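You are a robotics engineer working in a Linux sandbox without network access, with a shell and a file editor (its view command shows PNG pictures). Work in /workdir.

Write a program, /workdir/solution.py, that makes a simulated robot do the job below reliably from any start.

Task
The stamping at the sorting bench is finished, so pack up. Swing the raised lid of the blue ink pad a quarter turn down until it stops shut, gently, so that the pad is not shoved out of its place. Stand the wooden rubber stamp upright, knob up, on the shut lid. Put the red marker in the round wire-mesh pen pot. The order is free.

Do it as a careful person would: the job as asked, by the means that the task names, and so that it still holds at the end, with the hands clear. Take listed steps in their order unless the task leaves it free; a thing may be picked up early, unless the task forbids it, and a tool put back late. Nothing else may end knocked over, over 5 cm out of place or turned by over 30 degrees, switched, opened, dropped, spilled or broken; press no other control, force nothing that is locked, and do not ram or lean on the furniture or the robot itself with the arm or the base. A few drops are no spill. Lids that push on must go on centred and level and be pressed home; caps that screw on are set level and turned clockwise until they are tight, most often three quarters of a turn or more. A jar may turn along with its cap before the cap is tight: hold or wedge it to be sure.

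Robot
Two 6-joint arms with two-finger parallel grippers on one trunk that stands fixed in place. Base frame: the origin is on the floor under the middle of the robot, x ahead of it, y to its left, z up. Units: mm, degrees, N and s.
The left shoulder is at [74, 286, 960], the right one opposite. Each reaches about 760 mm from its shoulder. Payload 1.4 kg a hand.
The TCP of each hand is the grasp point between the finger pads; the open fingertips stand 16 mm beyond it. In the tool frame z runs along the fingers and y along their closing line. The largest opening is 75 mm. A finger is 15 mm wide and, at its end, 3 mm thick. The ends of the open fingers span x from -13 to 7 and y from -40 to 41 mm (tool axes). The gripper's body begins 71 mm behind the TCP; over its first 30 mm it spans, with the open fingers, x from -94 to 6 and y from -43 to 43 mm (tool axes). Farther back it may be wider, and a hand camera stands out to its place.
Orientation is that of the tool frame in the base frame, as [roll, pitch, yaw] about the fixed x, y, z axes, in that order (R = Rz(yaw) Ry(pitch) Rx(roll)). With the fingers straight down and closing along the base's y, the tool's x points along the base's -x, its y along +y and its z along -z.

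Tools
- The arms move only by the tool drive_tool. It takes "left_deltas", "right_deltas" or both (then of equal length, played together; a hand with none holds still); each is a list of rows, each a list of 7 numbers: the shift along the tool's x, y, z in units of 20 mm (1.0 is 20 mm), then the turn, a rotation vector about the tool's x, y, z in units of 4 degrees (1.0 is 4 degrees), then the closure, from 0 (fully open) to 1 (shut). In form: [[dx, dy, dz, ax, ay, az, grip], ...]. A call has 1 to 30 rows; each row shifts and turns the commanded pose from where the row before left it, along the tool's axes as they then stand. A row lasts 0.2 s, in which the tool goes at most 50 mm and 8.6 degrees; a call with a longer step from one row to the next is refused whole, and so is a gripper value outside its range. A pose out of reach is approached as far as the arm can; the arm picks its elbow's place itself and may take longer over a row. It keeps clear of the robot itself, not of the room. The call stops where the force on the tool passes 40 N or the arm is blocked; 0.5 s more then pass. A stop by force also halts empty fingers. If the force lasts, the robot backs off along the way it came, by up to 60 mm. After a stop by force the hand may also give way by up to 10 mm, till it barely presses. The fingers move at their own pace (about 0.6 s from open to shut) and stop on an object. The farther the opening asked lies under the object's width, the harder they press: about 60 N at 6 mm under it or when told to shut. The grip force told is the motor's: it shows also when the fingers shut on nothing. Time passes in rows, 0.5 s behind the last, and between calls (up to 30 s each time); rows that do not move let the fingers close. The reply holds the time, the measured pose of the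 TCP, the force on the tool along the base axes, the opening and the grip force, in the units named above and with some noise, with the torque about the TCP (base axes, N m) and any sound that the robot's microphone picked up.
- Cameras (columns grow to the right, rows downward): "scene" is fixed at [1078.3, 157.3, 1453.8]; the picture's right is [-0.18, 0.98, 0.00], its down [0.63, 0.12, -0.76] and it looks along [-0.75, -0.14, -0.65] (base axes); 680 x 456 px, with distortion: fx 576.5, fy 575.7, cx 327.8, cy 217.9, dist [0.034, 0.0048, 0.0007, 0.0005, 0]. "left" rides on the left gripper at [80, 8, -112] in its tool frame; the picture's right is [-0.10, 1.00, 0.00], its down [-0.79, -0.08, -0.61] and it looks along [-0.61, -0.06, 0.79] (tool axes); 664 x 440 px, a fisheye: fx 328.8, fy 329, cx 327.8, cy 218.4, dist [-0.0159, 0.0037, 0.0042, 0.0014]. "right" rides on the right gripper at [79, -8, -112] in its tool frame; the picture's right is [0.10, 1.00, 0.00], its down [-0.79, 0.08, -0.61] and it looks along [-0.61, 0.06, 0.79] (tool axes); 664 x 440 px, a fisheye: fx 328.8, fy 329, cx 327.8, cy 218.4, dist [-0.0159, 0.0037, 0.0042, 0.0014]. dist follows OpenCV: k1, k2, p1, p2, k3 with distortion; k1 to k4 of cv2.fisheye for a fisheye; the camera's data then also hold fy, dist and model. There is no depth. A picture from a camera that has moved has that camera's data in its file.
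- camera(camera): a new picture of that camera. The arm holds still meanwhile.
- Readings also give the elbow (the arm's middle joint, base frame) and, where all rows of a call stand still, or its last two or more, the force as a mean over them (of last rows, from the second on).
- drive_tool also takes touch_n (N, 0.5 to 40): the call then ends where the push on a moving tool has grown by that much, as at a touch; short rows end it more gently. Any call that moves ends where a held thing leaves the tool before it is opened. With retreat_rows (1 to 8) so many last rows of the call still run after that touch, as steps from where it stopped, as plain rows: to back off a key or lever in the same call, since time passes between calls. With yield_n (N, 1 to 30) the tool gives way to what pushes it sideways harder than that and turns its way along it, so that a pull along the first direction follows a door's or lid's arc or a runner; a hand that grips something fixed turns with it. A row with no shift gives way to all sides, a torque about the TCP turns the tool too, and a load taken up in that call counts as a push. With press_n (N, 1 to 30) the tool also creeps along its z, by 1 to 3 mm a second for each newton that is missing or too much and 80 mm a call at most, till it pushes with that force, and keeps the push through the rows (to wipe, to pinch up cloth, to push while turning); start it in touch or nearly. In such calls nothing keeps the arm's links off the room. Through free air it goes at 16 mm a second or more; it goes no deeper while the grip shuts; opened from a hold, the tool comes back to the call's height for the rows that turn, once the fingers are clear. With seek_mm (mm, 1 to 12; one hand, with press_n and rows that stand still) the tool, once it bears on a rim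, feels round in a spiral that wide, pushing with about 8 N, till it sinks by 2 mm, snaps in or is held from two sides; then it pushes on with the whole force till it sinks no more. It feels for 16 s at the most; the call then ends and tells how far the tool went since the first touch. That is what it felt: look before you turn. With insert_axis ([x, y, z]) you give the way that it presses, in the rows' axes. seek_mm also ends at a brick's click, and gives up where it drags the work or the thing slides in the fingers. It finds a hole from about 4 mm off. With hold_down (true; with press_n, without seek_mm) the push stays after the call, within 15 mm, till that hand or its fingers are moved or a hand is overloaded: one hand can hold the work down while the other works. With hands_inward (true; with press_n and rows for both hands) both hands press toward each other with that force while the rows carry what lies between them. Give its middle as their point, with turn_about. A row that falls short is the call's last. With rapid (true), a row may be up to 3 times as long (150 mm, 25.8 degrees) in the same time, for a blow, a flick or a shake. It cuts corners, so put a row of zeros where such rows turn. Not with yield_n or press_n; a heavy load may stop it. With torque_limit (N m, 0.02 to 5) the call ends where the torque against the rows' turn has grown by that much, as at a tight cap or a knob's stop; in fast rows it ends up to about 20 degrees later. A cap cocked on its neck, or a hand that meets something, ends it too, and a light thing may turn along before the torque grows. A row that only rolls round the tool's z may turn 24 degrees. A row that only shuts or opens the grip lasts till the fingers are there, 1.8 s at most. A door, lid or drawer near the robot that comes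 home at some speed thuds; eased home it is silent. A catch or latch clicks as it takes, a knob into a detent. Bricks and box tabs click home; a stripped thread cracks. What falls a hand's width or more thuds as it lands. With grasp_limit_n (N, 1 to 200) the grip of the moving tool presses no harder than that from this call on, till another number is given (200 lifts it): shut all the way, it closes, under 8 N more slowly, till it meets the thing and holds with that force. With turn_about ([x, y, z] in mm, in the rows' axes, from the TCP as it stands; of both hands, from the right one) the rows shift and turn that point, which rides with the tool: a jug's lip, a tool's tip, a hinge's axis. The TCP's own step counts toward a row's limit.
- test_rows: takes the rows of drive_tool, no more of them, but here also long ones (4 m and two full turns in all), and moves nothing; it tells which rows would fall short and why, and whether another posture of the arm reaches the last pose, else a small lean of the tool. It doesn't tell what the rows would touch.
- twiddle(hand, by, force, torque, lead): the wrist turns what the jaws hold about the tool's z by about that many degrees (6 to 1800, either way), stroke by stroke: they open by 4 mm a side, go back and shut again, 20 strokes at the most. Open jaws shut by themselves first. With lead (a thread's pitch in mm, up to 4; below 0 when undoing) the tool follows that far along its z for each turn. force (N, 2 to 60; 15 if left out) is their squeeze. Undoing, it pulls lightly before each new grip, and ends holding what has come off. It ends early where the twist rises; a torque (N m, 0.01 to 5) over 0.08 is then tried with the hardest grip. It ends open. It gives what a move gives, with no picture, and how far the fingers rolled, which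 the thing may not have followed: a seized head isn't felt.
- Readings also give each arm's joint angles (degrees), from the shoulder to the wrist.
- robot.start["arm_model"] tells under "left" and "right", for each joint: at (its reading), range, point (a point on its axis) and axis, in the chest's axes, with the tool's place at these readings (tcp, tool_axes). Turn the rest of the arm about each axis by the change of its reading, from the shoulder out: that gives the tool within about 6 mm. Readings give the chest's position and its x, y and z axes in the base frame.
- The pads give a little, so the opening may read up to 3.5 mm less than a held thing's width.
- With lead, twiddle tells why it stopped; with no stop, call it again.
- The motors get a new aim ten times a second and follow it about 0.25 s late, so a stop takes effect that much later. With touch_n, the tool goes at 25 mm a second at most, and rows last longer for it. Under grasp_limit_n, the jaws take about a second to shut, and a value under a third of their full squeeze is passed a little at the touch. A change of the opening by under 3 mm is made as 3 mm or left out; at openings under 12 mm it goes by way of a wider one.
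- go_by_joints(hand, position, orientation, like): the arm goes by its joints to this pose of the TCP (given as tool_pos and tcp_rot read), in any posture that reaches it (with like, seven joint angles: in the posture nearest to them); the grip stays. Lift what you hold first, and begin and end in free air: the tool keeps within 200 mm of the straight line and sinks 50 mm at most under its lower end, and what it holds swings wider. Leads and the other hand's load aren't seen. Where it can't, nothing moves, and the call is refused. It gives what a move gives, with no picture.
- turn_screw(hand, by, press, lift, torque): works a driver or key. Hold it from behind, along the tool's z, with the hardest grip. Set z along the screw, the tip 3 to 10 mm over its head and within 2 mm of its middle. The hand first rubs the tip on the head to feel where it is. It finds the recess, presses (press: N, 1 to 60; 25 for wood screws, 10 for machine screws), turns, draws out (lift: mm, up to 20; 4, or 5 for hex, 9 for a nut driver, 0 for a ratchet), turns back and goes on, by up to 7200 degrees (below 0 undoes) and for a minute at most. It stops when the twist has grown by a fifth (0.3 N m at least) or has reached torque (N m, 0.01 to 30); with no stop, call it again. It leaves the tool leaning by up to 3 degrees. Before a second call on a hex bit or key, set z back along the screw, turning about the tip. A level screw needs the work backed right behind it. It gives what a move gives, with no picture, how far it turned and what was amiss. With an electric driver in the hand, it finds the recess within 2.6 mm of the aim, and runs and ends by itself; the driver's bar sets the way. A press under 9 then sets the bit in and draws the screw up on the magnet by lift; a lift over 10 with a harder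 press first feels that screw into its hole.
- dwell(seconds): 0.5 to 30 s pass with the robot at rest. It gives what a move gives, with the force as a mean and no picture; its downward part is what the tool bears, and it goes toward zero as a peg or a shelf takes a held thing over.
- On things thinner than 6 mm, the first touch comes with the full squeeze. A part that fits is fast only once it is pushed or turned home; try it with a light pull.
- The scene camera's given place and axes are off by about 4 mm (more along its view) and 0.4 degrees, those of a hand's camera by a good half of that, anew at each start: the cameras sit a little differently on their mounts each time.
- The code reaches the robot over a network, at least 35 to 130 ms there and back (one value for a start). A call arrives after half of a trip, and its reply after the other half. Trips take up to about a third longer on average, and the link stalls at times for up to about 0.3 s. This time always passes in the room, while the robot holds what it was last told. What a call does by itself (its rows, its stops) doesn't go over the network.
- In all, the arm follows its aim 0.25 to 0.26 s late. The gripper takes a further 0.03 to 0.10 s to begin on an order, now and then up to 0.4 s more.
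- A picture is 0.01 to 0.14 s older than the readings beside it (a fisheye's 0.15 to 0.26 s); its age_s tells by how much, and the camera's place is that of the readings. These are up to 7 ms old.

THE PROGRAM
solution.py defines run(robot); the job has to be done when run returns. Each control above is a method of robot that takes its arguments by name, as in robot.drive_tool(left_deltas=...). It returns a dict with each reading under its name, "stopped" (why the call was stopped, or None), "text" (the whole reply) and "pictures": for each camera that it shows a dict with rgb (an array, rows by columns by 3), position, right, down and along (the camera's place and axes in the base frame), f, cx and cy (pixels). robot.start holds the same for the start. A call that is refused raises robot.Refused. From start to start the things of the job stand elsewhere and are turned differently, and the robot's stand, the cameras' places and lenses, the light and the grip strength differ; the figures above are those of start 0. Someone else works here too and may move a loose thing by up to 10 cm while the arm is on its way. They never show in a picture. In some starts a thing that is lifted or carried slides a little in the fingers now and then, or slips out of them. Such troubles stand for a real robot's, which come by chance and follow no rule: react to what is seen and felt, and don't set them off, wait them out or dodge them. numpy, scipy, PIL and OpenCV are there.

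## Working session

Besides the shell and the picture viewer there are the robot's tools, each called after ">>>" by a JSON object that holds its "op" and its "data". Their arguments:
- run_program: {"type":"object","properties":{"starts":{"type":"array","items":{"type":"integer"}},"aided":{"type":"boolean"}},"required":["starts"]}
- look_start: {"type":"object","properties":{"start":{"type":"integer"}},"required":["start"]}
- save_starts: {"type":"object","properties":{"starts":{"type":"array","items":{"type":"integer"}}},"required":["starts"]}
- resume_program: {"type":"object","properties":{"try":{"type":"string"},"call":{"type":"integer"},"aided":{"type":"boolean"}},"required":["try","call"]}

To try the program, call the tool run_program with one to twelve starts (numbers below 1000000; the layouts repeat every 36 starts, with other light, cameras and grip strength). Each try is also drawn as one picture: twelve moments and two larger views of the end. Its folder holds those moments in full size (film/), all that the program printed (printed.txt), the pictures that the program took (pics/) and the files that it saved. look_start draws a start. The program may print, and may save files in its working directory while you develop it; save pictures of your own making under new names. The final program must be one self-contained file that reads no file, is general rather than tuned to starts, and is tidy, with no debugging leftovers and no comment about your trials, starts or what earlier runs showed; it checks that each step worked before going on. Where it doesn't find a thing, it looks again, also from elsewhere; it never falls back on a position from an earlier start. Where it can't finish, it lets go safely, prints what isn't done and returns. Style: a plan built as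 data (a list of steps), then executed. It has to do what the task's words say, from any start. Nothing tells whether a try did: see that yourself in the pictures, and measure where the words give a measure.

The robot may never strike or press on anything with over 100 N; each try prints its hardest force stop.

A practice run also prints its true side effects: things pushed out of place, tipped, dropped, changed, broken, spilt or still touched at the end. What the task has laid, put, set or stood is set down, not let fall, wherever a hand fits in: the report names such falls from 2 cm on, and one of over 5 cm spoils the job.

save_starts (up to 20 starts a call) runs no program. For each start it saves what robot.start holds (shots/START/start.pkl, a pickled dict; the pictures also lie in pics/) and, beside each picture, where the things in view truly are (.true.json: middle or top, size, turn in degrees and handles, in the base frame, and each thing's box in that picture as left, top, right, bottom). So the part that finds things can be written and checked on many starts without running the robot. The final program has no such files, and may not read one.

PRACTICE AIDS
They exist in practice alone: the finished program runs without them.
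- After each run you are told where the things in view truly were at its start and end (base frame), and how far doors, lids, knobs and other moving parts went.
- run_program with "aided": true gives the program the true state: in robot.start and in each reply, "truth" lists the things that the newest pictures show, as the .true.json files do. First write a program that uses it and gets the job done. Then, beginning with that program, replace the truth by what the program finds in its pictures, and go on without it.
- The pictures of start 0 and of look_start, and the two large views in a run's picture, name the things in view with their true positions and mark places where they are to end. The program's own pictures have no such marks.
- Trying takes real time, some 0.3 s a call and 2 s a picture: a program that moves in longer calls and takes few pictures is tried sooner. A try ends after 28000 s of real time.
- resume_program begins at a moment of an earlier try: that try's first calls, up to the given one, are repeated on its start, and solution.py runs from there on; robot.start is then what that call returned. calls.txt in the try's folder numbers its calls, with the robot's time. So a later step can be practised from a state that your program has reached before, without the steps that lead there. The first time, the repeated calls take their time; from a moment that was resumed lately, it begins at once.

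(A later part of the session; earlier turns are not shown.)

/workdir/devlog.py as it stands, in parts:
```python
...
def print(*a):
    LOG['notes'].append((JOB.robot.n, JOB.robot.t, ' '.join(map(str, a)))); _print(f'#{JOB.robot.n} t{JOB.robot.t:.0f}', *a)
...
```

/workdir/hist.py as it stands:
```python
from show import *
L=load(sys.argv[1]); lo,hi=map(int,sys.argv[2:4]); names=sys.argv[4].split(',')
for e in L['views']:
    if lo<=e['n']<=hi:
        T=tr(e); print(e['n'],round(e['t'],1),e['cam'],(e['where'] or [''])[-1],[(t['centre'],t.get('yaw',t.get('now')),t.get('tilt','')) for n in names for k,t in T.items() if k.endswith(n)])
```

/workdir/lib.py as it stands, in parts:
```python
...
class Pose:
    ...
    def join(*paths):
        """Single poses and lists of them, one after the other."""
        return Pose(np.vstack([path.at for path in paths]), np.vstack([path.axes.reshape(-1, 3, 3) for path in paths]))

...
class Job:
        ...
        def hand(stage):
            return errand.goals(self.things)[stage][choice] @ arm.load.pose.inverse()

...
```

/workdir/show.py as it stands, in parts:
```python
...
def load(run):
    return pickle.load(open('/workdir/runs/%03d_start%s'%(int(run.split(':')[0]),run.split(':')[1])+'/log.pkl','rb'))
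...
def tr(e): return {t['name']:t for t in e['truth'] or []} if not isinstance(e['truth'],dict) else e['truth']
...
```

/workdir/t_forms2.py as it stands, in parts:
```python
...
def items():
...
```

>>> {"op": "run_program", "data": {"starts": [2100,98,2007,2003,2111,2112,2113,2114,2115,2116,2117,2118], "aided": true}}

```text
start 2100: the program ran to its end; ended at 266 s after 151 calls; force stops 0; side effects: none; picture: runs/088_start2100/film.png
truly, at the start (base frame, mm): ink pad lid middle [595.0, -142.0, 764.0], turned to 85.0 degrees (shut 0.0, open 180.0); rubber stamp middle [469.0, -380.0, 759.0], turned -21.0 degrees; ink pad middle [607.0, -105.0, 726.0], turned 161.0 degrees; red marker middle [565.0, 5.0, 727.0], turned -90.0 degrees; pen pot middle [434.0, 108.0, 769.0], turned 10.0 degrees
truly, at the end (base frame, mm): ink pad lid middle [608.0, -105.0, 733.0], turned to -0.0 degrees (shut 0.0, open 180.0); rubber stamp middle [603.0, -116.0, 775.0], turned -50.0 degrees; ink pad middle [608.0, -105.0, 726.0], turned 161.0 degrees; red marker middle [442.0, 134.0, 812.0], turned -106.0 degrees; pen pot middle [434.0, 108.0, 769.0], turned 10.0 degrees
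truly, parts that move: ink pad lid turns from 0 (shut) to 180 (open) degrees: 85 at the start, -0 to 85 on the way, -0 at the end; large catalogue cover turns from 0 (shut) to 178 (open) degrees: -0 at the start, -0 to -0 on the way, -0 at the end
#151 t266 All done.

start 98: the program ran to its end; ended at 266 s after 159 calls; force stops 0; side effects: none; picture: runs/088_start98/film.png
truly, at the start (base frame, mm): ink pad lid middle [483.0, -85.0, 764.0], turned to 85.0 degrees (shut 0.0, open 180.0); rubber stamp middle [341.0, -180.0, 759.0], turned -147.0 degrees; ink pad middle [477.0, -46.0, 726.0], turned -171.0 degrees; red marker middle [515.0, 55.0, 727.0], turned -90.0 degrees; pen pot middle [343.0, 68.0, 769.0], turned -8.0 degrees; marker cap middle [581.0, 55.0, 727.0], turned -90.0 degrees
truly, at the end (base frame, mm): ink pad lid middle [477.0, -46.0, 733.0], turned to -0.0 degrees (shut 0.0, open 180.0); rubber stamp middle [477.0, -49.0, 775.0], turned -172.0 degrees; ink pad middle [477.0, -46.0, 726.0], turned -171.0 degrees; red marker middle [359.0, 76.0, 803.0], turned 88.0 degrees; pen pot middle [343.0, 68.0, 769.0], turned -8.0 degrees
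truly, parts that move: ink pad lid turns from 0 (shut) to 180 (open) degrees: 85 at the start, -0 to 85 on the way, -0 at the end
#159 t266 All done.

start 2007: the program ran to its end; ended at 265 s after 145 calls; force stops 0; side effects: none; picture: runs/088_start2007/film.png
truly, at the start (base frame, mm): ink pad lid middle [511.0, -76.0, 764.0], turned to 85.0 degrees (shut 0.0, open 180.0); rubber stamp middle [348.0, -175.0, 759.0], turned -170.0 degrees; ink pad middle [540.0, -102.0, 726.0], turned 48.0 degrees; red marker middle [515.0, 5.0, 727.0], turned -90.0 degrees; pen pot middle [464.0, 115.0, 769.0], turned -61.0 degrees; marker cap middle [581.0, 5.0, 727.0], turned -90.0 degrees
truly, at the end (base frame, mm): ink pad lid middle [540.0, -102.0, 733.0], turned to -0.0 degrees (shut 0.0, open 180.0); rubber stamp middle [540.0, -105.0, 775.0], turned -117.0 degrees; ink pad middle [540.0, -102.0, 726.0], turned 48.0 degrees; red marker middle [466.0, 133.0, 803.0], turned -74.0 degrees; pen pot middle [464.0, 115.0, 769.0], turned -61.0 degrees
truly, parts that move: ink pad lid turns from 0 (shut) to 180 (open) degrees: 85 at the start, -0 to 85 on the way, -0 at the end
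#145 t265 All done.

start 2003: the program ran to its end; ended at 267 s after 154 calls; force stops 0; side effects: none; picture: runs/088_start2003/film.png
truly, at the start (base frame, mm): ink pad lid middle [567.0, -233.0, 764.0], turned to 85.0 degrees (shut 0.0, open 180.0); rubber stamp middle [388.0, -290.0, 759.0], turned 69.0 degrees; ink pad middle [528.0, -233.0, 726.0], turned -90.0 degrees; red marker middle [565.0, 5.0, 727.0], turned -90.0 degrees; pen pot middle [422.0, 99.0, 769.0], turned 52.0 degrees
truly, at the end (base frame, mm): ink pad lid middle [529.0, -233.0, 733.0], turned to -0.0 degrees (shut 0.0, open 180.0); rubber stamp middle [531.0, -232.0, 775.0], turned 88.0 degrees; ink pad middle [529.0, -233.0, 726.0], turned -90.0 degrees; red marker middle [430.0, 124.0, 812.0], turned -82.0 degrees; pen pot middle [422.0, 99.0, 769.0], turned 52.0 degrees
truly, parts that move: ink pad lid turns from 0 (shut) to 180 (open) degrees: 85 at the start, -0 to 85 on the way, -0 at the end; large catalogue cover turns from 0 (shut) to 178 (open) degrees: -0 at the start, -0 to -0 on the way, -0 at the end
#154 t267 All done.

start 2111: the program ran to its end; ended at 262 s after 148 calls; force stops 0; side effects: none; picture: runs/088_start2111/film.png
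truly, at the start (base frame, mm): ink pad lid middle [567.0, -233.0, 764.0], turned to 85.0 degrees (shut 0.0, open 180.0); rubber stamp middle [388.0, -290.0, 759.0], turned 69.0 degrees; ink pad middle [528.0, -233.0, 726.0], turned -90.0 degrees; red marker middle [565.0, 5.0, 727.0], turned -90.0 degrees; pen pot middle [422.0, 99.0, 769.0], turned 52.0 degrees
truly, at the end (base frame, mm): ink pad lid middle [528.0, -233.0, 733.0], turned to -0.0 degrees (shut 0.0, open 180.0); rubber stamp middle [533.0, -238.0, 775.0], turned 73.0 degrees; ink pad middle [528.0, -233.0, 726.0], turned -90.0 degrees; red marker middle [425.0, 98.0, 814.0], turned -84.0 degrees; pen pot middle [422.0, 99.0, 769.0], turned 52.0 degrees
truly, parts that move: ink pad lid turns from 0 (shut) to 180 (open) degrees: 85 at the start, -0 to 85 on the way, -0 at the end
#148 t262 All done.

start 2112: the program ran to its end; ended at 256 s after 148 calls; force stops 0; side effects: none; picture: runs/088_start2112/film.png
truly, at the start (base frame, mm): ink pad lid middle [565.0, -71.0, 764.0], turned to 85.0 degrees (shut 0.0, open 180.0); rubber stamp middle [440.0, -207.0, 759.0], turned -170.0 degrees; ink pad middle [562.0, -110.0, 726.0], turned -5.0 degrees; red marker middle [615.0, 55.0, 727.0], turned -90.0 degrees; pen pot middle [470.0, 274.0, 769.0], turned -116.0 degrees
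truly, at the end (base frame, mm): ink pad lid middle [563.0, -110.0, 733.0], turned to -0.0 degrees (shut 0.0, open 180.0); rubber stamp middle [564.0, -114.0, 775.0], turned -168.0 degrees; ink pad middle [563.0, -110.0, 726.0], turned -5.0 degrees; red marker middle [459.0, 260.0, 803.0], turned -43.0 degrees; pen pot middle [470.0, 274.0, 769.0], turned -116.0 degrees; marker cap middle [484.0, 286.0, 747.0], turned -43.0 degrees
truly, parts that move: ink pad lid turns from 0 (shut) to 180 (open) degrees: 85 at the start, -0 to 85 on the way, -0 at the end
#148 t256 All done.

start 2113: the program ran to its end; ended at 275 s after 146 calls; force stops 0; side effects: none; picture: runs/088_start2113/film.png
truly, at the start (base frame, mm): ink pad lid middle [552.0, -213.0, 764.0], turned to 85.0 degrees (shut 0.0, open 180.0); rubber stamp middle [306.0, -258.0, 759.0], turned -93.0 degrees; ink pad middle [530.0, -181.0, 726.0], turned -145.0 degrees; red marker middle [465.0, 105.0, 727.0], turned -90.0 degrees; pen pot middle [490.0, 282.0, 769.0], turned 84.0 degrees; marker cap middle [532.0, 105.0, 727.0], turned -90.0 degrees
truly, at the end (base frame, mm): ink pad lid middle [530.0, -181.0, 733.0], turned to -0.0 degrees (shut 0.0, open 180.0); rubber stamp middle [535.0, -180.0, 775.0], turned -147.0 degrees; ink pad middle [530.0, -181.0, 726.0], turned -145.0 degrees; red marker middle [483.0, 298.0, 802.0], turned 12.0 degrees; pen pot middle [490.0, 282.0, 769.0], turned 84.0 degrees; marker cap middle [498.0, 265.0, 746.0], turned 12.0 degrees
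truly, parts that move: ink pad lid turns from 0 (shut) to 180 (open) degrees: 85 at the start, -0 to 85 on the way, -0 at the end; large catalogue cover turns from 0 (shut) to 178 (open) degrees: -0 at the start, -0 to -0 on the way, -0 at the end
#146 t275 All done.

start 2114: the program ran to its end; ended at 245 s after 143 calls; force stops 0; side effects: none; picture: runs/088_start2114/film.png
truly, at the start (base frame, mm): ink pad lid middle [483.0, -85.0, 764.0], turned to 85.0 degrees (shut 0.0, open 180.0); rubber stamp middle [341.0, -180.0, 759.0], turned -147.0 degrees; ink pad middle [477.0, -46.0, 726.0], turned -171.0 degrees; red marker middle [515.0, 55.0, 727.0], turned -90.0 degrees; pen pot middle [343.0, 68.0, 769.0], turned -8.0 degrees; marker cap middle [581.0, 55.0, 727.0], turned -90.0 degrees
truly, at the end (base frame, mm): ink pad lid middle [477.0, -46.0, 733.0], turned to -0.0 degrees (shut 0.0, open 180.0); rubber stamp middle [475.0, -45.0, 775.0], turned -171.0 degrees; ink pad middle [477.0, -46.0, 726.0], turned -171.0 degrees; red marker middle [331.0, 53.0, 803.0], turned -59.0 degrees; pen pot middle [342.0, 68.0, 769.0], turned -7.0 degrees
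truly, parts that move: ink pad lid turns from 0 (shut) to 180 (open) degrees: 85 at the start, -0 to 85 on the way, -0 at the end
#143 t244 All done.

start 2115: the program ran to its end; ended at 261 s after 152 calls; force stops 0; side effects: none; picture: runs/088_start2115/film.png
truly, at the start (base frame, mm): ink pad lid middle [511.0, -76.0, 764.0], turned to 85.0 degrees (shut 0.0, open 180.0); rubber stamp middle [348.0, -175.0, 759.0], turned -170.0 degrees; ink pad middle [540.0, -102.0, 726.0], turned 48.0 degrees; red marker middle [515.0, 5.0, 727.0], turned -90.0 degrees; pen pot middle [464.0, 115.0, 769.0], turned -61.0 degrees; marker cap middle [581.0, 5.0, 727.0], turned -90.0 degrees
truly, at the end (base frame, mm): ink pad lid middle [540.0, -102.0, 733.0], turned to -0.0 degrees (shut 0.0, open 180.0); rubber stamp middle [544.0, -105.0, 775.0], turned -118.0 degrees; ink pad middle [540.0, -102.0, 726.0], turned 48.0 degrees; red marker middle [473.0, 140.0, 811.0], turned -62.0 degrees; pen pot middle [464.0, 115.0, 769.0], turned -61.0 degrees
truly, parts that move: ink pad lid turns from 0 (shut) to 180 (open) degrees: 85 at the start, -0 to 85 on the way, -0 at the end
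#152 t261 All done.

start 2116: the program ran to its end; ended at 280 s after 146 calls; force stops 0; side effects: none; picture: runs/088_start2116/film.png
truly, at the start (base frame, mm): ink pad lid middle [645.0, -215.0, 764.0], turned to 86.2 degrees (shut 0.0, open 180.0); rubber stamp middle [531.0, -203.0, 759.0], turned 162.0 degrees; ink pad middle [642.0, -254.0, 726.0], turned -5.0 degrees; red marker middle [565.0, 5.0, 727.0], turned -90.0 degrees; pen pot middle [578.0, 188.0, 769.0], turned 123.0 degrees
truly, at the end (base frame, mm): ink pad lid middle [641.0, -255.0, 733.0], turned to -0.0 degrees (shut 0.0, open 180.0); rubber stamp middle [642.0, -254.0, 775.0], turned 159.0 degrees; ink pad middle [641.0, -255.0, 726.0], turned -5.0 degrees; red marker middle [587.0, 204.0, 803.0], turned 93.0 degrees; pen pot middle [578.0, 188.0, 769.0], turned 123.0 degrees
truly, parts that move: ink pad lid turns from 0 (shut) to 180 (open) degrees: 86.2 at the start, -0 to 86.2 on the way, -0 at the end; large catalogue cover turns from 0 (shut) to 178 (open) degrees: -0 at the start, -0 to -0 on the way, -0 at the end
#146 t280 All done.

start 2117: the program ran to its end; ended at 254 s after 145 calls; force stops 0; side effects: none; picture: runs/088_start2117/film.png
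truly, at the start (base frame, mm): ink pad lid middle [448.0, -245.0, 764.0], turned to 85.0 degrees (shut 0.0, open 180.0); rubber stamp middle [352.0, -193.0, 759.0], turned -131.0 degrees; ink pad middle [483.0, -227.0, 726.0], turned 117.0 degrees; red marker middle [515.0, 55.0, 727.0], turned -90.0 degrees; pen pot middle [517.0, 140.0, 769.0], turned -131.0 degrees
truly, at the end (base frame, mm): ink pad lid middle [483.0, -227.0, 733.0], turned to -0.0 degrees (shut 0.0, open 180.0); rubber stamp middle [489.0, -225.0, 775.0], turned 118.0 degrees; ink pad middle [483.0, -227.0, 726.0], turned 117.0 degrees; red marker middle [517.0, 144.0, 814.0], turned -78.0 degrees; pen pot middle [517.0, 140.0, 769.0], turned -131.0 degrees
truly, parts that move: ink pad lid turns from 0 (shut) to 180 (open) degrees: 85 at the start, -0 to 85 on the way, -0 at the end; large catalogue cover turns from 0 (shut) to 178 (open) degrees: -0 at the start, -0 to -0 on the way, -0 at the end
#145 t254 All done.

start 2118: the program ran to its end; ended at 395 s after 225 calls; force stops 0; side effects: none; picture: runs/088_start2118/film.png
truly, at the start (base frame, mm): ink pad lid middle [588.0, -59.0, 764.0], turned to 85.0 degrees (shut 0.0, open 180.0); rubber stamp middle [349.0, -77.0, 759.0], turned -38.0 degrees; ink pad middle [571.0, -94.0, 726.0], turned -26.0 degrees; red marker middle [515.0, 55.0, 727.0], turned -90.0 degrees; pen pot middle [421.0, 152.0, 769.0], turned -63.0 degrees; marker cap middle [581.0, 55.0, 727.0], turned -90.0 degrees
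truly, at the end (base frame, mm): ink pad lid middle [571.0, -94.0, 733.0], turned to -0.0 degrees (shut 0.0, open 180.0); rubber stamp middle [578.0, -87.0, 775.0], turned -27.0 degrees; ink pad middle [571.0, -94.0, 726.0], turned -26.0 degrees; red marker middle [427.0, 169.0, 803.0], turned -56.0 degrees; pen pot middle [421.0, 152.0, 769.0], turned -63.0 degrees
truly, parts that move: ink pad lid turns from 0 (shut) to 180 (open) degrees: 85 at the start, -0 to 85 on the way, -0 at the end
#63 t139 setback: the left arm stopped short: the red marker slipped out
#67 t146 setback: the marker is not in the pot
#98 t199 setback: the left arm stopped short: the red marker slipped out
#102 t205 setback: the marker is not in the pot
#225 t395 All done.
```

```bash
cd /workdir && export OMP_NUM_THREADS=1 OPENBLAS_NUM_THREADS=1 && cat > t_touch.py <<'E'
"""Every true displacement of a thing that is not in the hand."""
from show import *
import glob
for pre in sys.argv[1:]:
  for d in sorted(glob.glob(f'runs/{pre}_start*')):
    run=pre+':'+d.split('start')[1]; L=load(run); last={}
    for e in L['views']:
        for k,t in tr(e).items():
            if k not in ('pen pot','ink pad','rubber stamp','red marker'): continue
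            c=np.array(t['centre']); y=t.get('yaw',0)
            if k in last:
                n0,c0,y0=last[k]; dist=np.linalg.norm(c-c0); dy=abs((y-y0+180)%360-180)
                ws=[m for m in L['moves'] if n0<m['n']<e['n']]
                names=list(dict.fromkeys('/'.join(m['where'][-3:]) for m in ws))
                held=k in('rubber stamp','red marker') and (any(w in n for n in names for w in ('set_down','let_go','pick/grip','deliver')) and (max(c[2],c0[2])>(762 if 'stamp' in k else 730)))
                if (dist>2.5 or dy>3) and not held: print(run,k,n0,e['n'],round(dist),round(dy),names)
            last[k]=(e['n'],c,y)
E
python3 t_touch.py 088 087 075 074
```

```text
088:2118 red marker 61 66 11 0 ['do/pick/grip', 'attempt/do/pick', 'attempt/do/withdraw', 'check_marker/overlook/travel']
087:2100 pen pot 29 32 54 1 ['do/retire/travel', 'pick/face/travel']
087:2100 pen pot 64 67 124 20 ['set_down/face/travel']
087:2100 pen pot 75 94 5 1 ['set_down/settle/settle', 'set_down/lower/lower']
087:2100 pen pot 95 102 5 4 ['set_down/let_go/grip', 'deliver/set_down/let_go', 'check_marker/overlook/travel']
087:2107 ink pad 20 31 83 1 ['attempt/do/shut_lid', 'shut_lid/lower/lower']
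087:2109 ink pad 13 16 60 9 ['shut_lid/settle/settle']
075:2009 ink pad 17 26 3 0 ['attempt/do/shut_lid', 'shut_lid/lower/lower']
075:2065 ink pad 22 32 76 1 ['attempt/do/shut_lid', 'shut_lid/lower/lower']
075:2065 rubber stamp 163 165 47 0 ['attempt/do/withdraw']
075:2065 rubber stamp 168 170 47 0 ['attempt/do/withdraw']
075:2065 rubber stamp 173 175 46 0 ['attempt/do/withdraw']
074:2010 pen pot 66 68 51 3 ['pick/face/travel']
```

>>> {"op": "run_program", "data": {"starts": [2119,2120,2121,2122,2123,2124,2125,2126,2127,2128,2129,2130], "aided": true}}

```text
start 2119: the program ran to its end; ended at 284 s after 148 calls; force stops 0; side effects: none; picture: runs/089_start2119/film.png
truly, at the start (base frame, mm): ink pad lid middle [569.0, -226.0, 764.0], turned to 85.0 degrees (shut 0.0, open 180.0); rubber stamp middle [371.0, -265.0, 759.0], turned 0.0 degrees; ink pad middle [537.0, -204.0, 726.0], turned -125.0 degrees; red marker middle [515.0, 55.0, 727.0], turned -90.0 degrees; pen pot middle [486.0, 292.0, 769.0], turned -129.0 degrees; marker cap middle [581.0, 55.0, 727.0], turned -90.0 degrees
truly, at the end (base frame, mm): ink pad lid middle [537.0, -204.0, 733.0], turned to -0.0 degrees (shut 0.0, open 180.0); rubber stamp middle [543.0, -206.0, 775.0], turned 55.0 degrees; ink pad middle [537.0, -204.0, 726.0], turned -125.0 degrees; red marker middle [478.0, 317.0, 811.0], turned 65.0 degrees; pen pot middle [486.0, 292.0, 769.0], turned -129.0 degrees; marker cap middle [485.0, 296.0, 748.0], turned 65.0 degrees
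truly, parts that move: ink pad lid turns from 0 (shut) to 180 (open) degrees: 85 at the start, -0 to 85 on the way, -0 at the end; large catalogue cover turns from 0 (shut) to 178 (open) degrees: -0 at the start, -0 to -0 on the way, -0 at the end
#148 t284 All done.

start 2120: the program ran to its end; ended at 274 s after 151 calls; force stops 0; side effects: none; picture: runs/089_start2120/film.png
truly, at the start (base frame, mm): ink pad lid middle [563.0, -52.0, 764.0], turned to 85.0 degrees (shut 0.0, open 180.0); rubber stamp middle [329.0, -319.0, 759.0], turned 82.0 degrees; ink pad middle [570.0, -90.0, 726.0], turned 10.0 degrees; red marker middle [515.0, 55.0, 727.0], turned -90.0 degrees; pen pot middle [494.0, 213.0, 769.0], turned 12.0 degrees; marker cap middle [581.0, 55.0, 727.0], turned -90.0 degrees
truly, at the end (base frame, mm): ink pad lid middle [512.0, -152.0, 733.0], turned to -0.0 degrees (shut 0.0, open 180.0); rubber stamp middle [512.0, -153.0, 775.0], turned 26.0 degrees; ink pad middle [512.0, -152.0, 726.0], turned 12.0 degrees; red marker middle [495.0, 231.0, 803.0], turned -82.0 degrees; pen pot middle [494.0, 213.0, 769.0], turned 12.0 degrees
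truly, parts that move: ink pad lid turns from 0 (shut) to 180 (open) degrees: 85 at the start, -0 to 85 on the way, -0 at the end
#151 t274 All done.

start 2121: the program ran to its end; ended at 267 s after 154 calls; force stops 0; side effects: none; picture: runs/089_start2121/film.png
truly, at the start (base frame, mm): ink pad lid middle [430.0, -164.0, 764.0], turned to 85.0 degrees (shut 0.0, open 180.0); rubber stamp middle [419.0, -333.0, 759.0], turned 10.0 degrees; ink pad middle [445.0, -128.0, 726.0], turned 157.0 degrees; red marker middle [515.0, 5.0, 727.0], turned -90.0 degrees; pen pot middle [502.0, 137.0, 769.0], turned 18.0 degrees; marker cap middle [581.0, 5.0, 727.0], turned -90.0 degrees
truly, at the end (base frame, mm): ink pad lid middle [446.0, -127.0, 733.0], turned to -0.0 degrees (shut 0.0, open 180.0); rubber stamp middle [447.0, -125.0, 775.0], turned 7.0 degrees; ink pad middle [446.0, -127.0, 726.0], turned 157.0 degrees; red marker middle [496.0, 155.0, 804.0], turned -116.0 degrees; pen pot middle [502.0, 137.0, 769.0], turned 18.0 degrees
truly, parts that move: ink pad lid turns from 0 (shut) to 180 (open) degrees: 85 at the start, -0 to 85 on the way, -0 at the end
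#154 t267 All done.

start 2122: the program ran to its end; ended at 263 s after 151 calls; force stops 0; side effects: none; picture: runs/089_start2122/film.png
truly, at the start (base frame, mm): ink pad lid middle [416.0, -78.0, 764.0], turned to 85.0 degrees (shut 0.0, open 180.0); rubber stamp middle [453.0, -222.0, 759.0], turned 15.0 degrees; ink pad middle [423.0, -39.0, 726.0], turned 170.0 degrees; red marker middle [465.0, 105.0, 727.0], turned -90.0 degrees; pen pot middle [299.0, 128.0, 769.0], turned -152.0 degrees; marker cap middle [532.0, 105.0, 727.0], turned -90.0 degrees
truly, at the end (base frame, mm): ink pad lid middle [424.0, -38.0, 733.0], turned to -0.0 degrees (shut 0.0, open 180.0); rubber stamp middle [425.0, -42.0, 775.0], turned -11.0 degrees; ink pad middle [424.0, -38.0, 726.0], turned 170.0 degrees; red marker middle [307.0, 112.0, 803.0], turned -53.0 degrees; pen pot middle [299.0, 128.0, 769.0], turned -152.0 degrees
truly, parts that move: ink pad lid turns from 0 (shut) to 180 (open) degrees: 85 at the start, -0 to 85 on the way, -0 at the end; large catalogue cover turns from 0 (shut) to 178 (open) degrees: -0 at the start, -0 to -0 on the way, -0 at the end
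#151 t263 All done.

start 2123: the program ran to its end; ended at 262 s after 143 calls; force stops 0; side effects: none; picture: runs/089_start2123/film.png
truly, at the start (base frame, mm): ink pad lid middle [520.0, 8.0, 764.0], turned to 85.0 degrees (shut 0.0, open 180.0); rubber stamp middle [443.0, -224.0, 759.0], turned 66.0 degrees; ink pad middle [513.0, -30.0, 726.0], turned -11.0 degrees; red marker middle [465.0, 105.0, 727.0], turned -90.0 degrees; pen pot middle [478.0, 209.0, 769.0], turned 136.0 degrees; marker cap middle [532.0, 105.0, 727.0], turned -90.0 degrees
truly, at the end (base frame, mm): ink pad lid middle [513.0, -30.0, 733.0], turned to -0.0 degrees (shut 0.0, open 180.0); rubber stamp middle [511.0, -32.0, 775.0], turned 167.0 degrees; ink pad middle [513.0, -30.0, 726.0], turned -11.0 degrees; red marker middle [483.0, 211.0, 814.0], turned -50.0 degrees; pen pot middle [478.0, 209.0, 769.0], turned 136.0 degrees
truly, parts that move: ink pad lid turns from 0 (shut) to 180 (open) degrees: 85 at the start, -0 to 85 on the way, -0 at the end; large catalogue cover turns from 0 (shut) to 178 (open) degrees: -0 at the start, -0 to -0 on the way, -0 at the end
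#143 t262 All done.

start 2124: the program ran to its end; ended at 256 s after 153 calls; force stops 0; side effects: none; picture: runs/089_start2124/film.png
truly, at the start (base frame, mm): ink pad lid middle [424.0, -157.0, 764.0], turned to 85.0 degrees (shut 0.0, open 180.0); rubber stamp middle [567.0, -231.0, 759.0], turned 124.0 degrees; ink pad middle [463.0, -162.0, 726.0], turned 83.0 degrees; red marker middle [565.0, 55.0, 727.0], turned -90.0 degrees; pen pot middle [427.0, 309.0, 769.0], turned -148.0 degrees
truly, at the end (base frame, mm): ink pad lid middle [464.0, -162.0, 733.0], turned to -0.0 degrees (shut 0.0, open 180.0); rubber stamp middle [464.0, -160.0, 775.0], turned 83.0 degrees; ink pad middle [464.0, -162.0, 726.0], turned 83.0 degrees; red marker middle [425.0, 327.0, 803.0], turned 76.0 degrees; pen pot middle [427.0, 309.0, 769.0], turned -148.0 degrees; marker cap middle [433.0, 292.0, 746.0], turned 76.0 degrees
truly, parts that move: ink pad lid turns from 0 (shut) to 180 (open) degrees: 85 at the start, -0 to 85 on the way, -0 at the end; large catalogue cover turns from 0 (shut) to 178 (open) degrees: -0 at the start, -0 to -0 on the way, -0 at the end
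#153 t256 All done.

start 2125: the program ran to its end; ended at 259 s after 143 calls; force stops 0; side effects: none; picture: runs/089_start2125/film.png
truly, at the start (base frame, mm): ink pad lid middle [550.0, -60.0, 764.0], turned to 85.0 degrees (shut 0.0, open 180.0); rubber stamp middle [424.0, -219.0, 759.0], turned -111.0 degrees; ink pad middle [544.0, -98.0, 726.0], turned -9.0 degrees; red marker middle [565.0, 5.0, 727.0], turned -90.0 degrees; pen pot middle [436.0, 238.0, 769.0], turned 91.0 degrees
truly, at the end (base frame, mm): ink pad lid middle [544.0, -98.0, 733.0], turned to -0.0 degrees (shut 0.0, open 180.0); rubber stamp middle [544.0, -93.0, 775.0], turned -9.0 degrees; ink pad middle [544.0, -98.0, 726.0], turned -9.0 degrees; red marker middle [427.0, 222.0, 803.0], turned 57.0 degrees; pen pot middle [436.0, 238.0, 769.0], turned 91.0 degrees; marker cap middle [452.0, 248.0, 746.0], turned 57.0 degrees
truly, parts that move: ink pad lid turns from 0 (shut) to 180 (open) degrees: 85 at the start, -0 to 85 on the way, -0 at the end
#143 t258 All done.

start 2126: the program ran to its end; ended at 273 s after 151 calls; force stops 0; side effects: none; picture: runs/089_start2126/film.png
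truly, at the start (base frame, mm): ink pad lid middle [618.0, -80.0, 764.0], turned to 85.0 degrees (shut 0.0, open 180.0); rubber stamp middle [430.0, -339.0, 759.0], turned -74.0 degrees; ink pad middle [601.0, -45.0, 726.0], turned -154.0 degrees; red marker middle [565.0, 55.0, 727.0], turned -90.0 degrees; pen pot middle [436.0, 207.0, 769.0], turned -167.0 degrees
truly, at the end (base frame, mm): ink pad lid middle [601.0, -45.0, 733.0], turned to -0.0 degrees (shut 0.0, open 180.0); rubber stamp middle [607.0, -41.0, 775.0], turned 26.0 degrees; ink pad middle [601.0, -45.0, 726.0], turned -154.0 degrees; red marker middle [441.0, 224.0, 803.0], turned 29.0 degrees; pen pot middle [436.0, 207.0, 769.0], turned -167.0 degrees
truly, parts that move: ink pad lid turns from 0 (shut) to 180 (open) degrees: 85 at the start, -0 to 85 on the way, -0 at the end
#151 t273 All done.

start 2127: the program ran to its end; ended at 480 s after 265 calls; force stops 0; side effects: none; picture: runs/089_start2127/film.png
truly, at the start (base frame, mm): ink pad lid middle [422.0, -2.0, 764.0], turned to 85.0 degrees (shut 0.0, open 180.0); rubber stamp middle [354.0, -43.0, 759.0], turned -63.0 degrees; ink pad middle [459.0, -14.0, 726.0], turned 72.0 degrees; red marker middle [465.0, 105.0, 727.0], turned -90.0 degrees; pen pot middle [518.0, 249.0, 769.0], turned 79.0 degrees; marker cap middle [531.0, 105.0, 727.0], turned -90.0 degrees
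truly, at the end (base frame, mm): ink pad lid middle [442.0, -84.0, 733.0], turned to -0.0 degrees (shut 0.0, open 180.0); rubber stamp middle [446.0, -83.0, 775.0], turned -109.0 degrees; ink pad middle [442.0, -84.0, 726.0], turned 72.0 degrees; red marker middle [517.0, 243.0, 798.0], turned 92.0 degrees; pen pot middle [518.0, 249.0, 769.0], turned 79.0 degrees; marker cap middle [517.0, 243.0, 865.0], turned 92.0 degrees
truly, parts that move: ink pad lid turns from 0 (shut) to 180 (open) degrees: 85 at the start, -0 to 85 on the way, -0 at the end
#67 t146 setback: the left arm stopped short: the red marker slipped out
#71 t154 setback: the marker is not in the pot
#99 t199 setback: the left arm stopped short: the red marker slipped out
#103 t208 setback: the marker is not in the pot
#265 t480 All done.

start 2128: the program ran to its end; ended at 265 s after 143 calls; force stops 0; side effects: none; picture: runs/089_start2128/film.png
truly, at the start (base frame, mm): ink pad lid middle [414.0, -189.0, 764.0], turned to 85.0 degrees (shut 0.0, open 180.0); rubber stamp middle [333.0, -266.0, 759.0], turned 80.0 degrees; ink pad middle [433.0, -155.0, 726.0], turned 150.0 degrees; red marker middle [465.0, 55.0, 727.0], turned -90.0 degrees; pen pot middle [484.0, 246.0, 769.0], turned -96.0 degrees; marker cap middle [531.0, 55.0, 727.0], turned -90.0 degrees
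truly, at the end (base frame, mm): ink pad lid middle [434.0, -155.0, 733.0], turned to -0.0 degrees (shut 0.0, open 180.0); rubber stamp middle [437.0, -153.0, 775.0], turned 150.0 degrees; ink pad middle [434.0, -155.0, 726.0], turned 150.0 degrees; red marker middle [477.0, 263.0, 803.0], turned 32.0 degrees; pen pot middle [484.0, 246.0, 769.0], turned -96.0 degrees
truly, parts that move: ink pad lid turns from 0 (shut) to 180 (open) degrees: 85 at the start, -0 to 85 on the way, -0 at the end
#143 t265 All done.

start 2129: the program ran to its end; ended at 506 s after 233 calls; force stops 0; side effects: none; picture: runs/089_start2129/film.png
truly, at the start (base frame, mm): ink pad lid middle [490.0, -53.0, 764.0], turned to 85.0 degrees (shut 0.0, open 180.0); rubber stamp middle [374.0, -112.0, 759.0], turned 70.0 degrees; ink pad middle [527.0, -40.0, 726.0], turned 109.0 degrees; red marker middle [515.0, 55.0, 727.0], turned -90.0 degrees; pen pot middle [574.0, 161.0, 769.0], turned 133.0 degrees; marker cap middle [581.0, 55.0, 727.0], turned -90.0 degrees
truly, at the end (base frame, mm): ink pad lid middle [593.0, -68.0, 733.0], turned to -0.0 degrees (shut 0.0, open 180.0); rubber stamp middle [603.0, -65.0, 775.0], turned 107.0 degrees; ink pad middle [593.0, -68.0, 726.0], turned 104.0 degrees; red marker middle [562.0, 183.0, 811.0], turned -68.0 degrees; pen pot middle [574.0, 161.0, 769.0], turned 133.0 degrees
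truly, parts that move: ink pad lid turns from 0 (shut) to 180 (open) degrees: 85 at the start, -0 to 180 on the way, -0 at the end
#18 t54 setback: the ink pad is not where it was
#25 t100 setback: the lid is not seen to be shut
#91 t257 setback: there is no free way to take hold of the lid
#94 t269 setback: there is no free way to take hold of the lid
#233 t506 All done.

start 2130: the program ran to its end; ended at 288 s after 147 calls; force stops 0; side effects: none; picture: runs/089_start2130/film.png
truly, at the start (base frame, mm): ink pad lid middle [494.0, -106.0, 764.0], turned to 85.0 degrees (shut 0.0, open 180.0); rubber stamp middle [410.0, -252.0, 759.0], turned 90.0 degrees; ink pad middle [462.0, -84.0, 726.0], turned -125.0 degrees; red marker middle [465.0, 55.0, 727.0], turned -90.0 degrees; pen pot middle [459.0, 165.0, 769.0], turned -129.0 degrees; marker cap middle [531.0, 55.0, 727.0], turned -90.0 degrees
truly, at the end (base frame, mm): ink pad lid middle [461.0, -84.0, 733.0], turned to -0.0 degrees (shut 0.0, open 180.0); rubber stamp middle [467.0, -86.0, 775.0], turned 55.0 degrees; ink pad middle [461.0, -84.0, 726.0], turned -125.0 degrees; red marker middle [463.0, 191.0, 811.0], turned -105.0 degrees; pen pot middle [459.0, 165.0, 769.0], turned -129.0 degrees
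truly, parts that move: ink pad lid turns from 0 (shut) to 180 (open) degrees: 85 at the start, -0 to 85 on the way, -0 at the end; large catalogue cover turns from 0 (shut) to 178 (open) degrees: -0 at the start, -0 to -0 on the way, -0 at the end
#147 t288 All done.
```

View /workdir/runs/089_start2129/film.png

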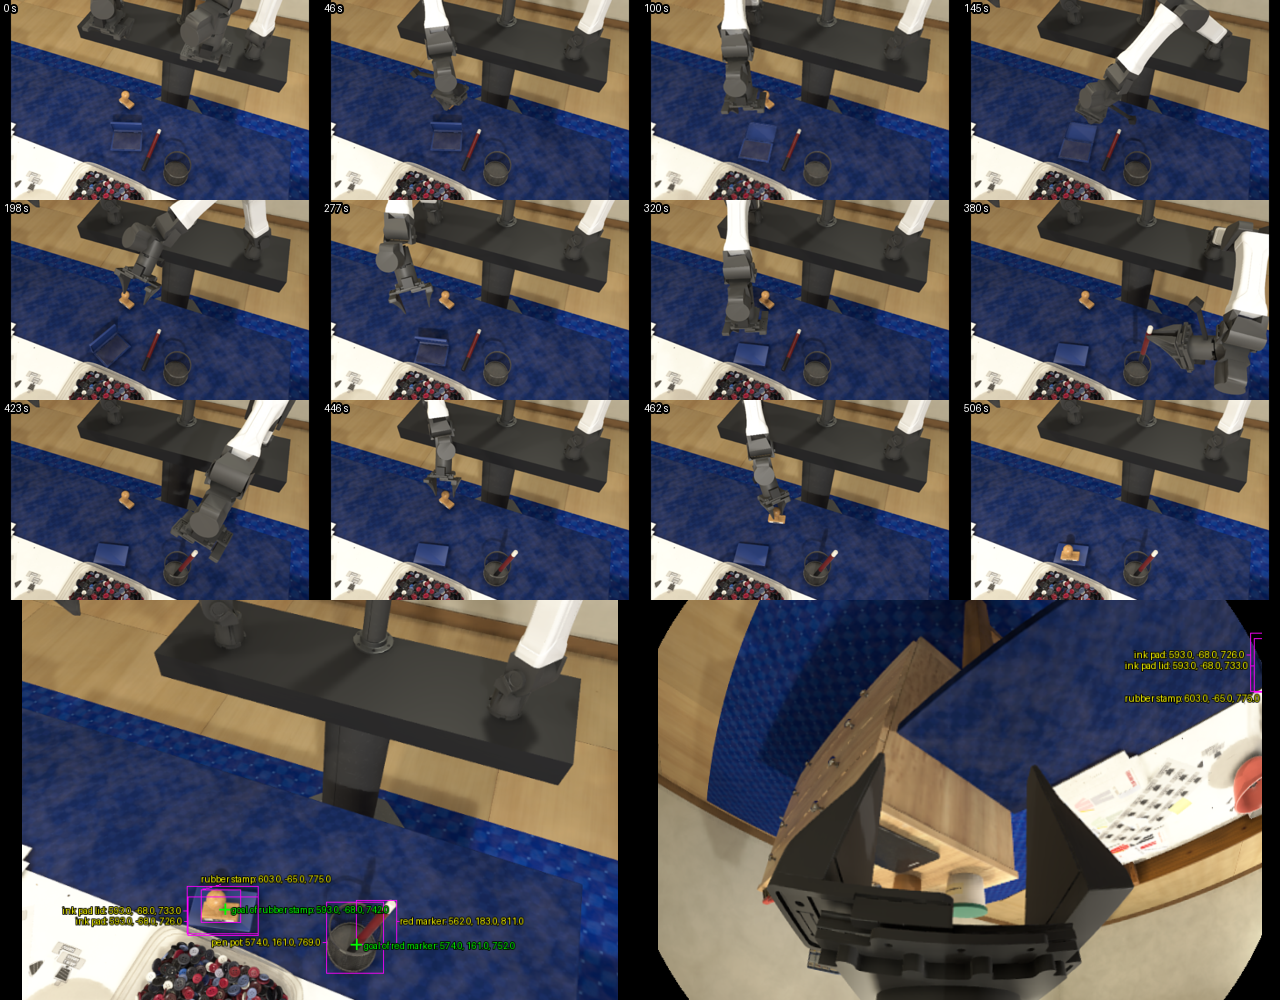

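```bash
cd /workdir && export OMP_NUM_THREADS=1 OPENBLAS_NUM_THREADS=1 && python3 t_touch.py 089; python3 hist.py 089:2129 10 125 pad,lid | cut -c1-150
```

```text
089:2120 ink pad 21 32 85 2 ['attempt/do/shut_lid', 'shut_lid/lower/lower']
089:2127 ink pad 18 27 72 0 ['attempt/do/shut_lid', 'shut_lid/lower/lower']
089:2127 red marker 97 102 59 180 ['do/pick/grip', 'attempt/do/pick', 'attempt/do/withdraw', 'check_marker/overlook/travel']
089:2129 ink pad 14 17 51 7 ['shut_lid/settle/settle']
089:2129 ink pad 39 58 11 55 ['approach/lower/lower', 'do/raise_lid/lead_pad', 'raise_lid/lead_pad/grip', 'raise_lid/lead_pad/withdraw', 'do/retire/travel']
089:2129 ink pad 69 87 17 53 ['approach/settle/settle', 'attempt/do/lead_pad', 'do/lead_pad/grip', 'do/lead_pad/withdraw', 'do/retire/travel']
10 37.1 right confirm [([527.0, -40.0, 726.0], 109.0, 0), ([490.0, -53.0, 764.0], 85.0, '')]
13 46.1 scene glance [([527.0, -40.0, 726.0], 109.0, 0), ([490.0, -53.0, 764.0], 85.0, '')]
14 46.1 right confirm [([527.0, -40.0, 726.0], 109.0, 0), ([490.0, -53.0, 764.0], 85.0, '')]
17 54.2 scene glance [([573.0, -62.0, 726.0], 102.0, 0), ([501.0, -77.0, 723.0], 180.0, ''), ([742.0, 278.0, 732.0], -90.0, 0)]
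18 54.2 right confirm [([573.0, -62.0, 726.0], 102.0, 0), ([501.0, -77.0, 723.0], 180.0, ''), ([742.0, 278.0, 732.0], -90.0, 0)]
22 71.1 scene locate [([573.0, -62.0, 726.0], 102.0, 0), ([501.0, -77.0, 723.0], 180.0, '')]
24 100.4 scene glance [([573.0, -62.0, 726.0], 102.0, 0), ([501.0, -77.0, 723.0], 180.0, '')]
25 100.4 right look [([573.0, -62.0, 726.0], 102.0, 0), ([501.0, -77.0, 723.0], 180.0, '')]
26 100.4 scene glance [([573.0, -62.0, 726.0], 102.0, 0), ([501.0, -77.0, 723.0], 180.0, '')]
28 114.2 scene pad_home [([573.0, -62.0, 726.0], 102.0, 0), ([501.0, -77.0, 723.0], 180.0, '')]
31 134.4 scene glance [([573.0, -62.0, 726.0], 102.0, 0), ([501.0, -77.0, 723.0], 180.0, ''), ([742.0, 278.0, 732.0], -90.0, 0)]
32 134.4 left look [([573.0, -62.0, 726.0], 102.0, 0), ([501.0, -77.0, 723.0], 180.0, '')]
35 144.8 scene glance [([573.0, -62.0, 726.0], 102.0, 0), ([501.0, -77.0, 723.0], 180.0, '')]
36 144.8 left confirm [([573.0, -62.0, 726.0], 102.0, 0), ([501.0, -77.0, 723.0], 180.0, '')]
38 150.6 scene glance [([573.0, -62.0, 726.0], 102.0, 0), ([501.0, -77.0, 723.0], 180.0, '')]
39 150.6 left confirm [([573.0, -62.0, 726.0], 102.0, 0), ([501.0, -77.0, 723.0], 180.0, '')]
58 190.1 scene pad_home [([576.0, -73.0, 726.0], 157.0, 0), ([560.0, -109.0, 764.0], 85.6, '')]
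60 197.6 scene glance [([576.0, -73.0, 726.0], 157.0, 0), ([560.0, -109.0, 764.0], 85.6, '')]
61 197.6 left look [([576.0, -73.0, 726.0], 157.0, 0), ([560.0, -109.0, 764.0], 85.6, '')]
64 206.8 scene glance [([576.0, -73.0, 726.0], 157.0, 0), ([560.0, -109.0, 764.0], 85.6, ''), ([742.0, 278.0, 732.0], -90.0, 0)]
65 206.8 left confirm [([576.0, -73.0, 726.0], 157.0, 0), ([560.0, -109.0, 764.0], 85.6, ''), ([742.0, 278.0, 732.0], -90.0, 0)]
68 212.6 scene glance [([576.0, -73.0, 726.0], 157.0, 0), ([560.0, -109.0, 764.0], 85.6, ''), ([742.0, 278.0, 732.0], -90.0, 0)]
69 212.6 left confirm [([576.0, -73.0, 726.0], 157.0, 0), ([560.0, -109.0, 764.0], 85.6, ''), ([742.0, 278.0, 732.0], -90.0, 0)]
87 246.5 scene pad_home [([592.0, -68.0, 726.0], 104.0, 0), ([558.0, -77.0, 764.0], 78.1, '')]
90 256.6 scene glance [([592.0, -68.0, 726.0], 104.0, 0), ([558.0, -77.0, 764.0], 78.1, ''), ([742.0, 278.0, 732.0], -90.0, 0)]
91 256.6 left look [([592.0, -68.0, 726.0], 104.0, 0), ([558.0, -77.0, 764.0], 78.1, '')]
94 269.4 scene pad_home [([592.0, -68.0, 726.0], 104.0, 0), ([558.0, -77.0, 764.0], 78.1, '')]
96 277.1 scene glance [([592.0, -68.0, 726.0], 104.0, 0), ([558.0, -77.0, 764.0], 78.1, '')]
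97 277.1 right look [([592.0, -68.0, 726.0], 104.0, 0), ([558.0, -77.0, 764.0], 78.1, '')]
99 285.3 scene glance [([592.0, -68.0, 726.0], 104.0, 0), ([558.0, -77.0, 764.0], 78.1, ''), ([742.0, 278.0, 732.0], -90.0, 0)]
100 285.3 right confirm [([592.0, -68.0, 726.0], 104.0, 0), ([558.0, -77.0, 764.0], 78.1, ''), ([742.0, 278.0, 732.0], -90.0, 0)]
103 291.9 scene glance [([592.0, -68.0, 726.0], 104.0, 0), ([558.0, -77.0, 764.0], 78.1, ''), ([742.0, 278.0, 732.0], -90.0, 0)]
104 291.9 right confirm [([592.0, -68.0, 726.0], 104.0, 0), ([558.0, -77.0, 764.0], 78.1, ''), ([742.0, 278.0, 732.0], -90.0, 0)]
106 296.6 scene glance [([592.0, -68.0, 726.0], 104.0, 0), ([558.0, -77.0, 764.0], 78.1, ''), ([742.0, 278.0, 732.0], -90.0, 0)]
107 296.6 right confirm [([592.0, -68.0, 726.0], 104.0, 0), ([558.0, -77.0, 764.0], 78.1, ''), ([742.0, 278.0, 732.0], -90.0, 0)]
113 310.6 scene glance [([593.0, -68.0, 726.0], 104.0, 0), ([593.0, -68.0, 733.0], -0.0, ''), ([742.0, 278.0, 732.0], -90.0, 0)]
115 314.0 scene glance [([593.0, -68.0, 726.0], 104.0, 0), ([593.0, -68.0, 733.0], -0.0, ''), ([742.0, 278.0, 732.0], -90.0, 0)]
116 314.0 right look [([593.0, -68.0, 726.0], 104.0, 0), ([593.0, -68.0, 733.0], -0.0, ''), ([742.0, 278.0, 732.0], -90.0, 0)]
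117 314.0 scene glance [([593.0, -68.0, 726.0], 104.0, 0), ([593.0, -68.0, 733.0], -0.0, ''), ([742.0, 278.0, 732.0], -90.0, 0)]
121 333.6 scene glance [([593.0, -68.0, 726.0], 104.0, 0), ([593.0, -68.0, 733.0], -0.0, ''), ([742.0, 278.0, 732.0], -90.0, 0)]
122 333.6 left look [([593.0, -68.0, 726.0], 104.0, 0), ([593.0, -68.0, 733.0], -0.0, ''), ([742.0, 278.0, 732.0], -90.0, 0)]
125 339.9 scene glance [([593.0, -68.0, 726.0], 104.0, 0), ([593.0, -68.0, 733.0], -0.0, ''), ([742.0, 278.0, 732.0], -90.0, 0)]
```

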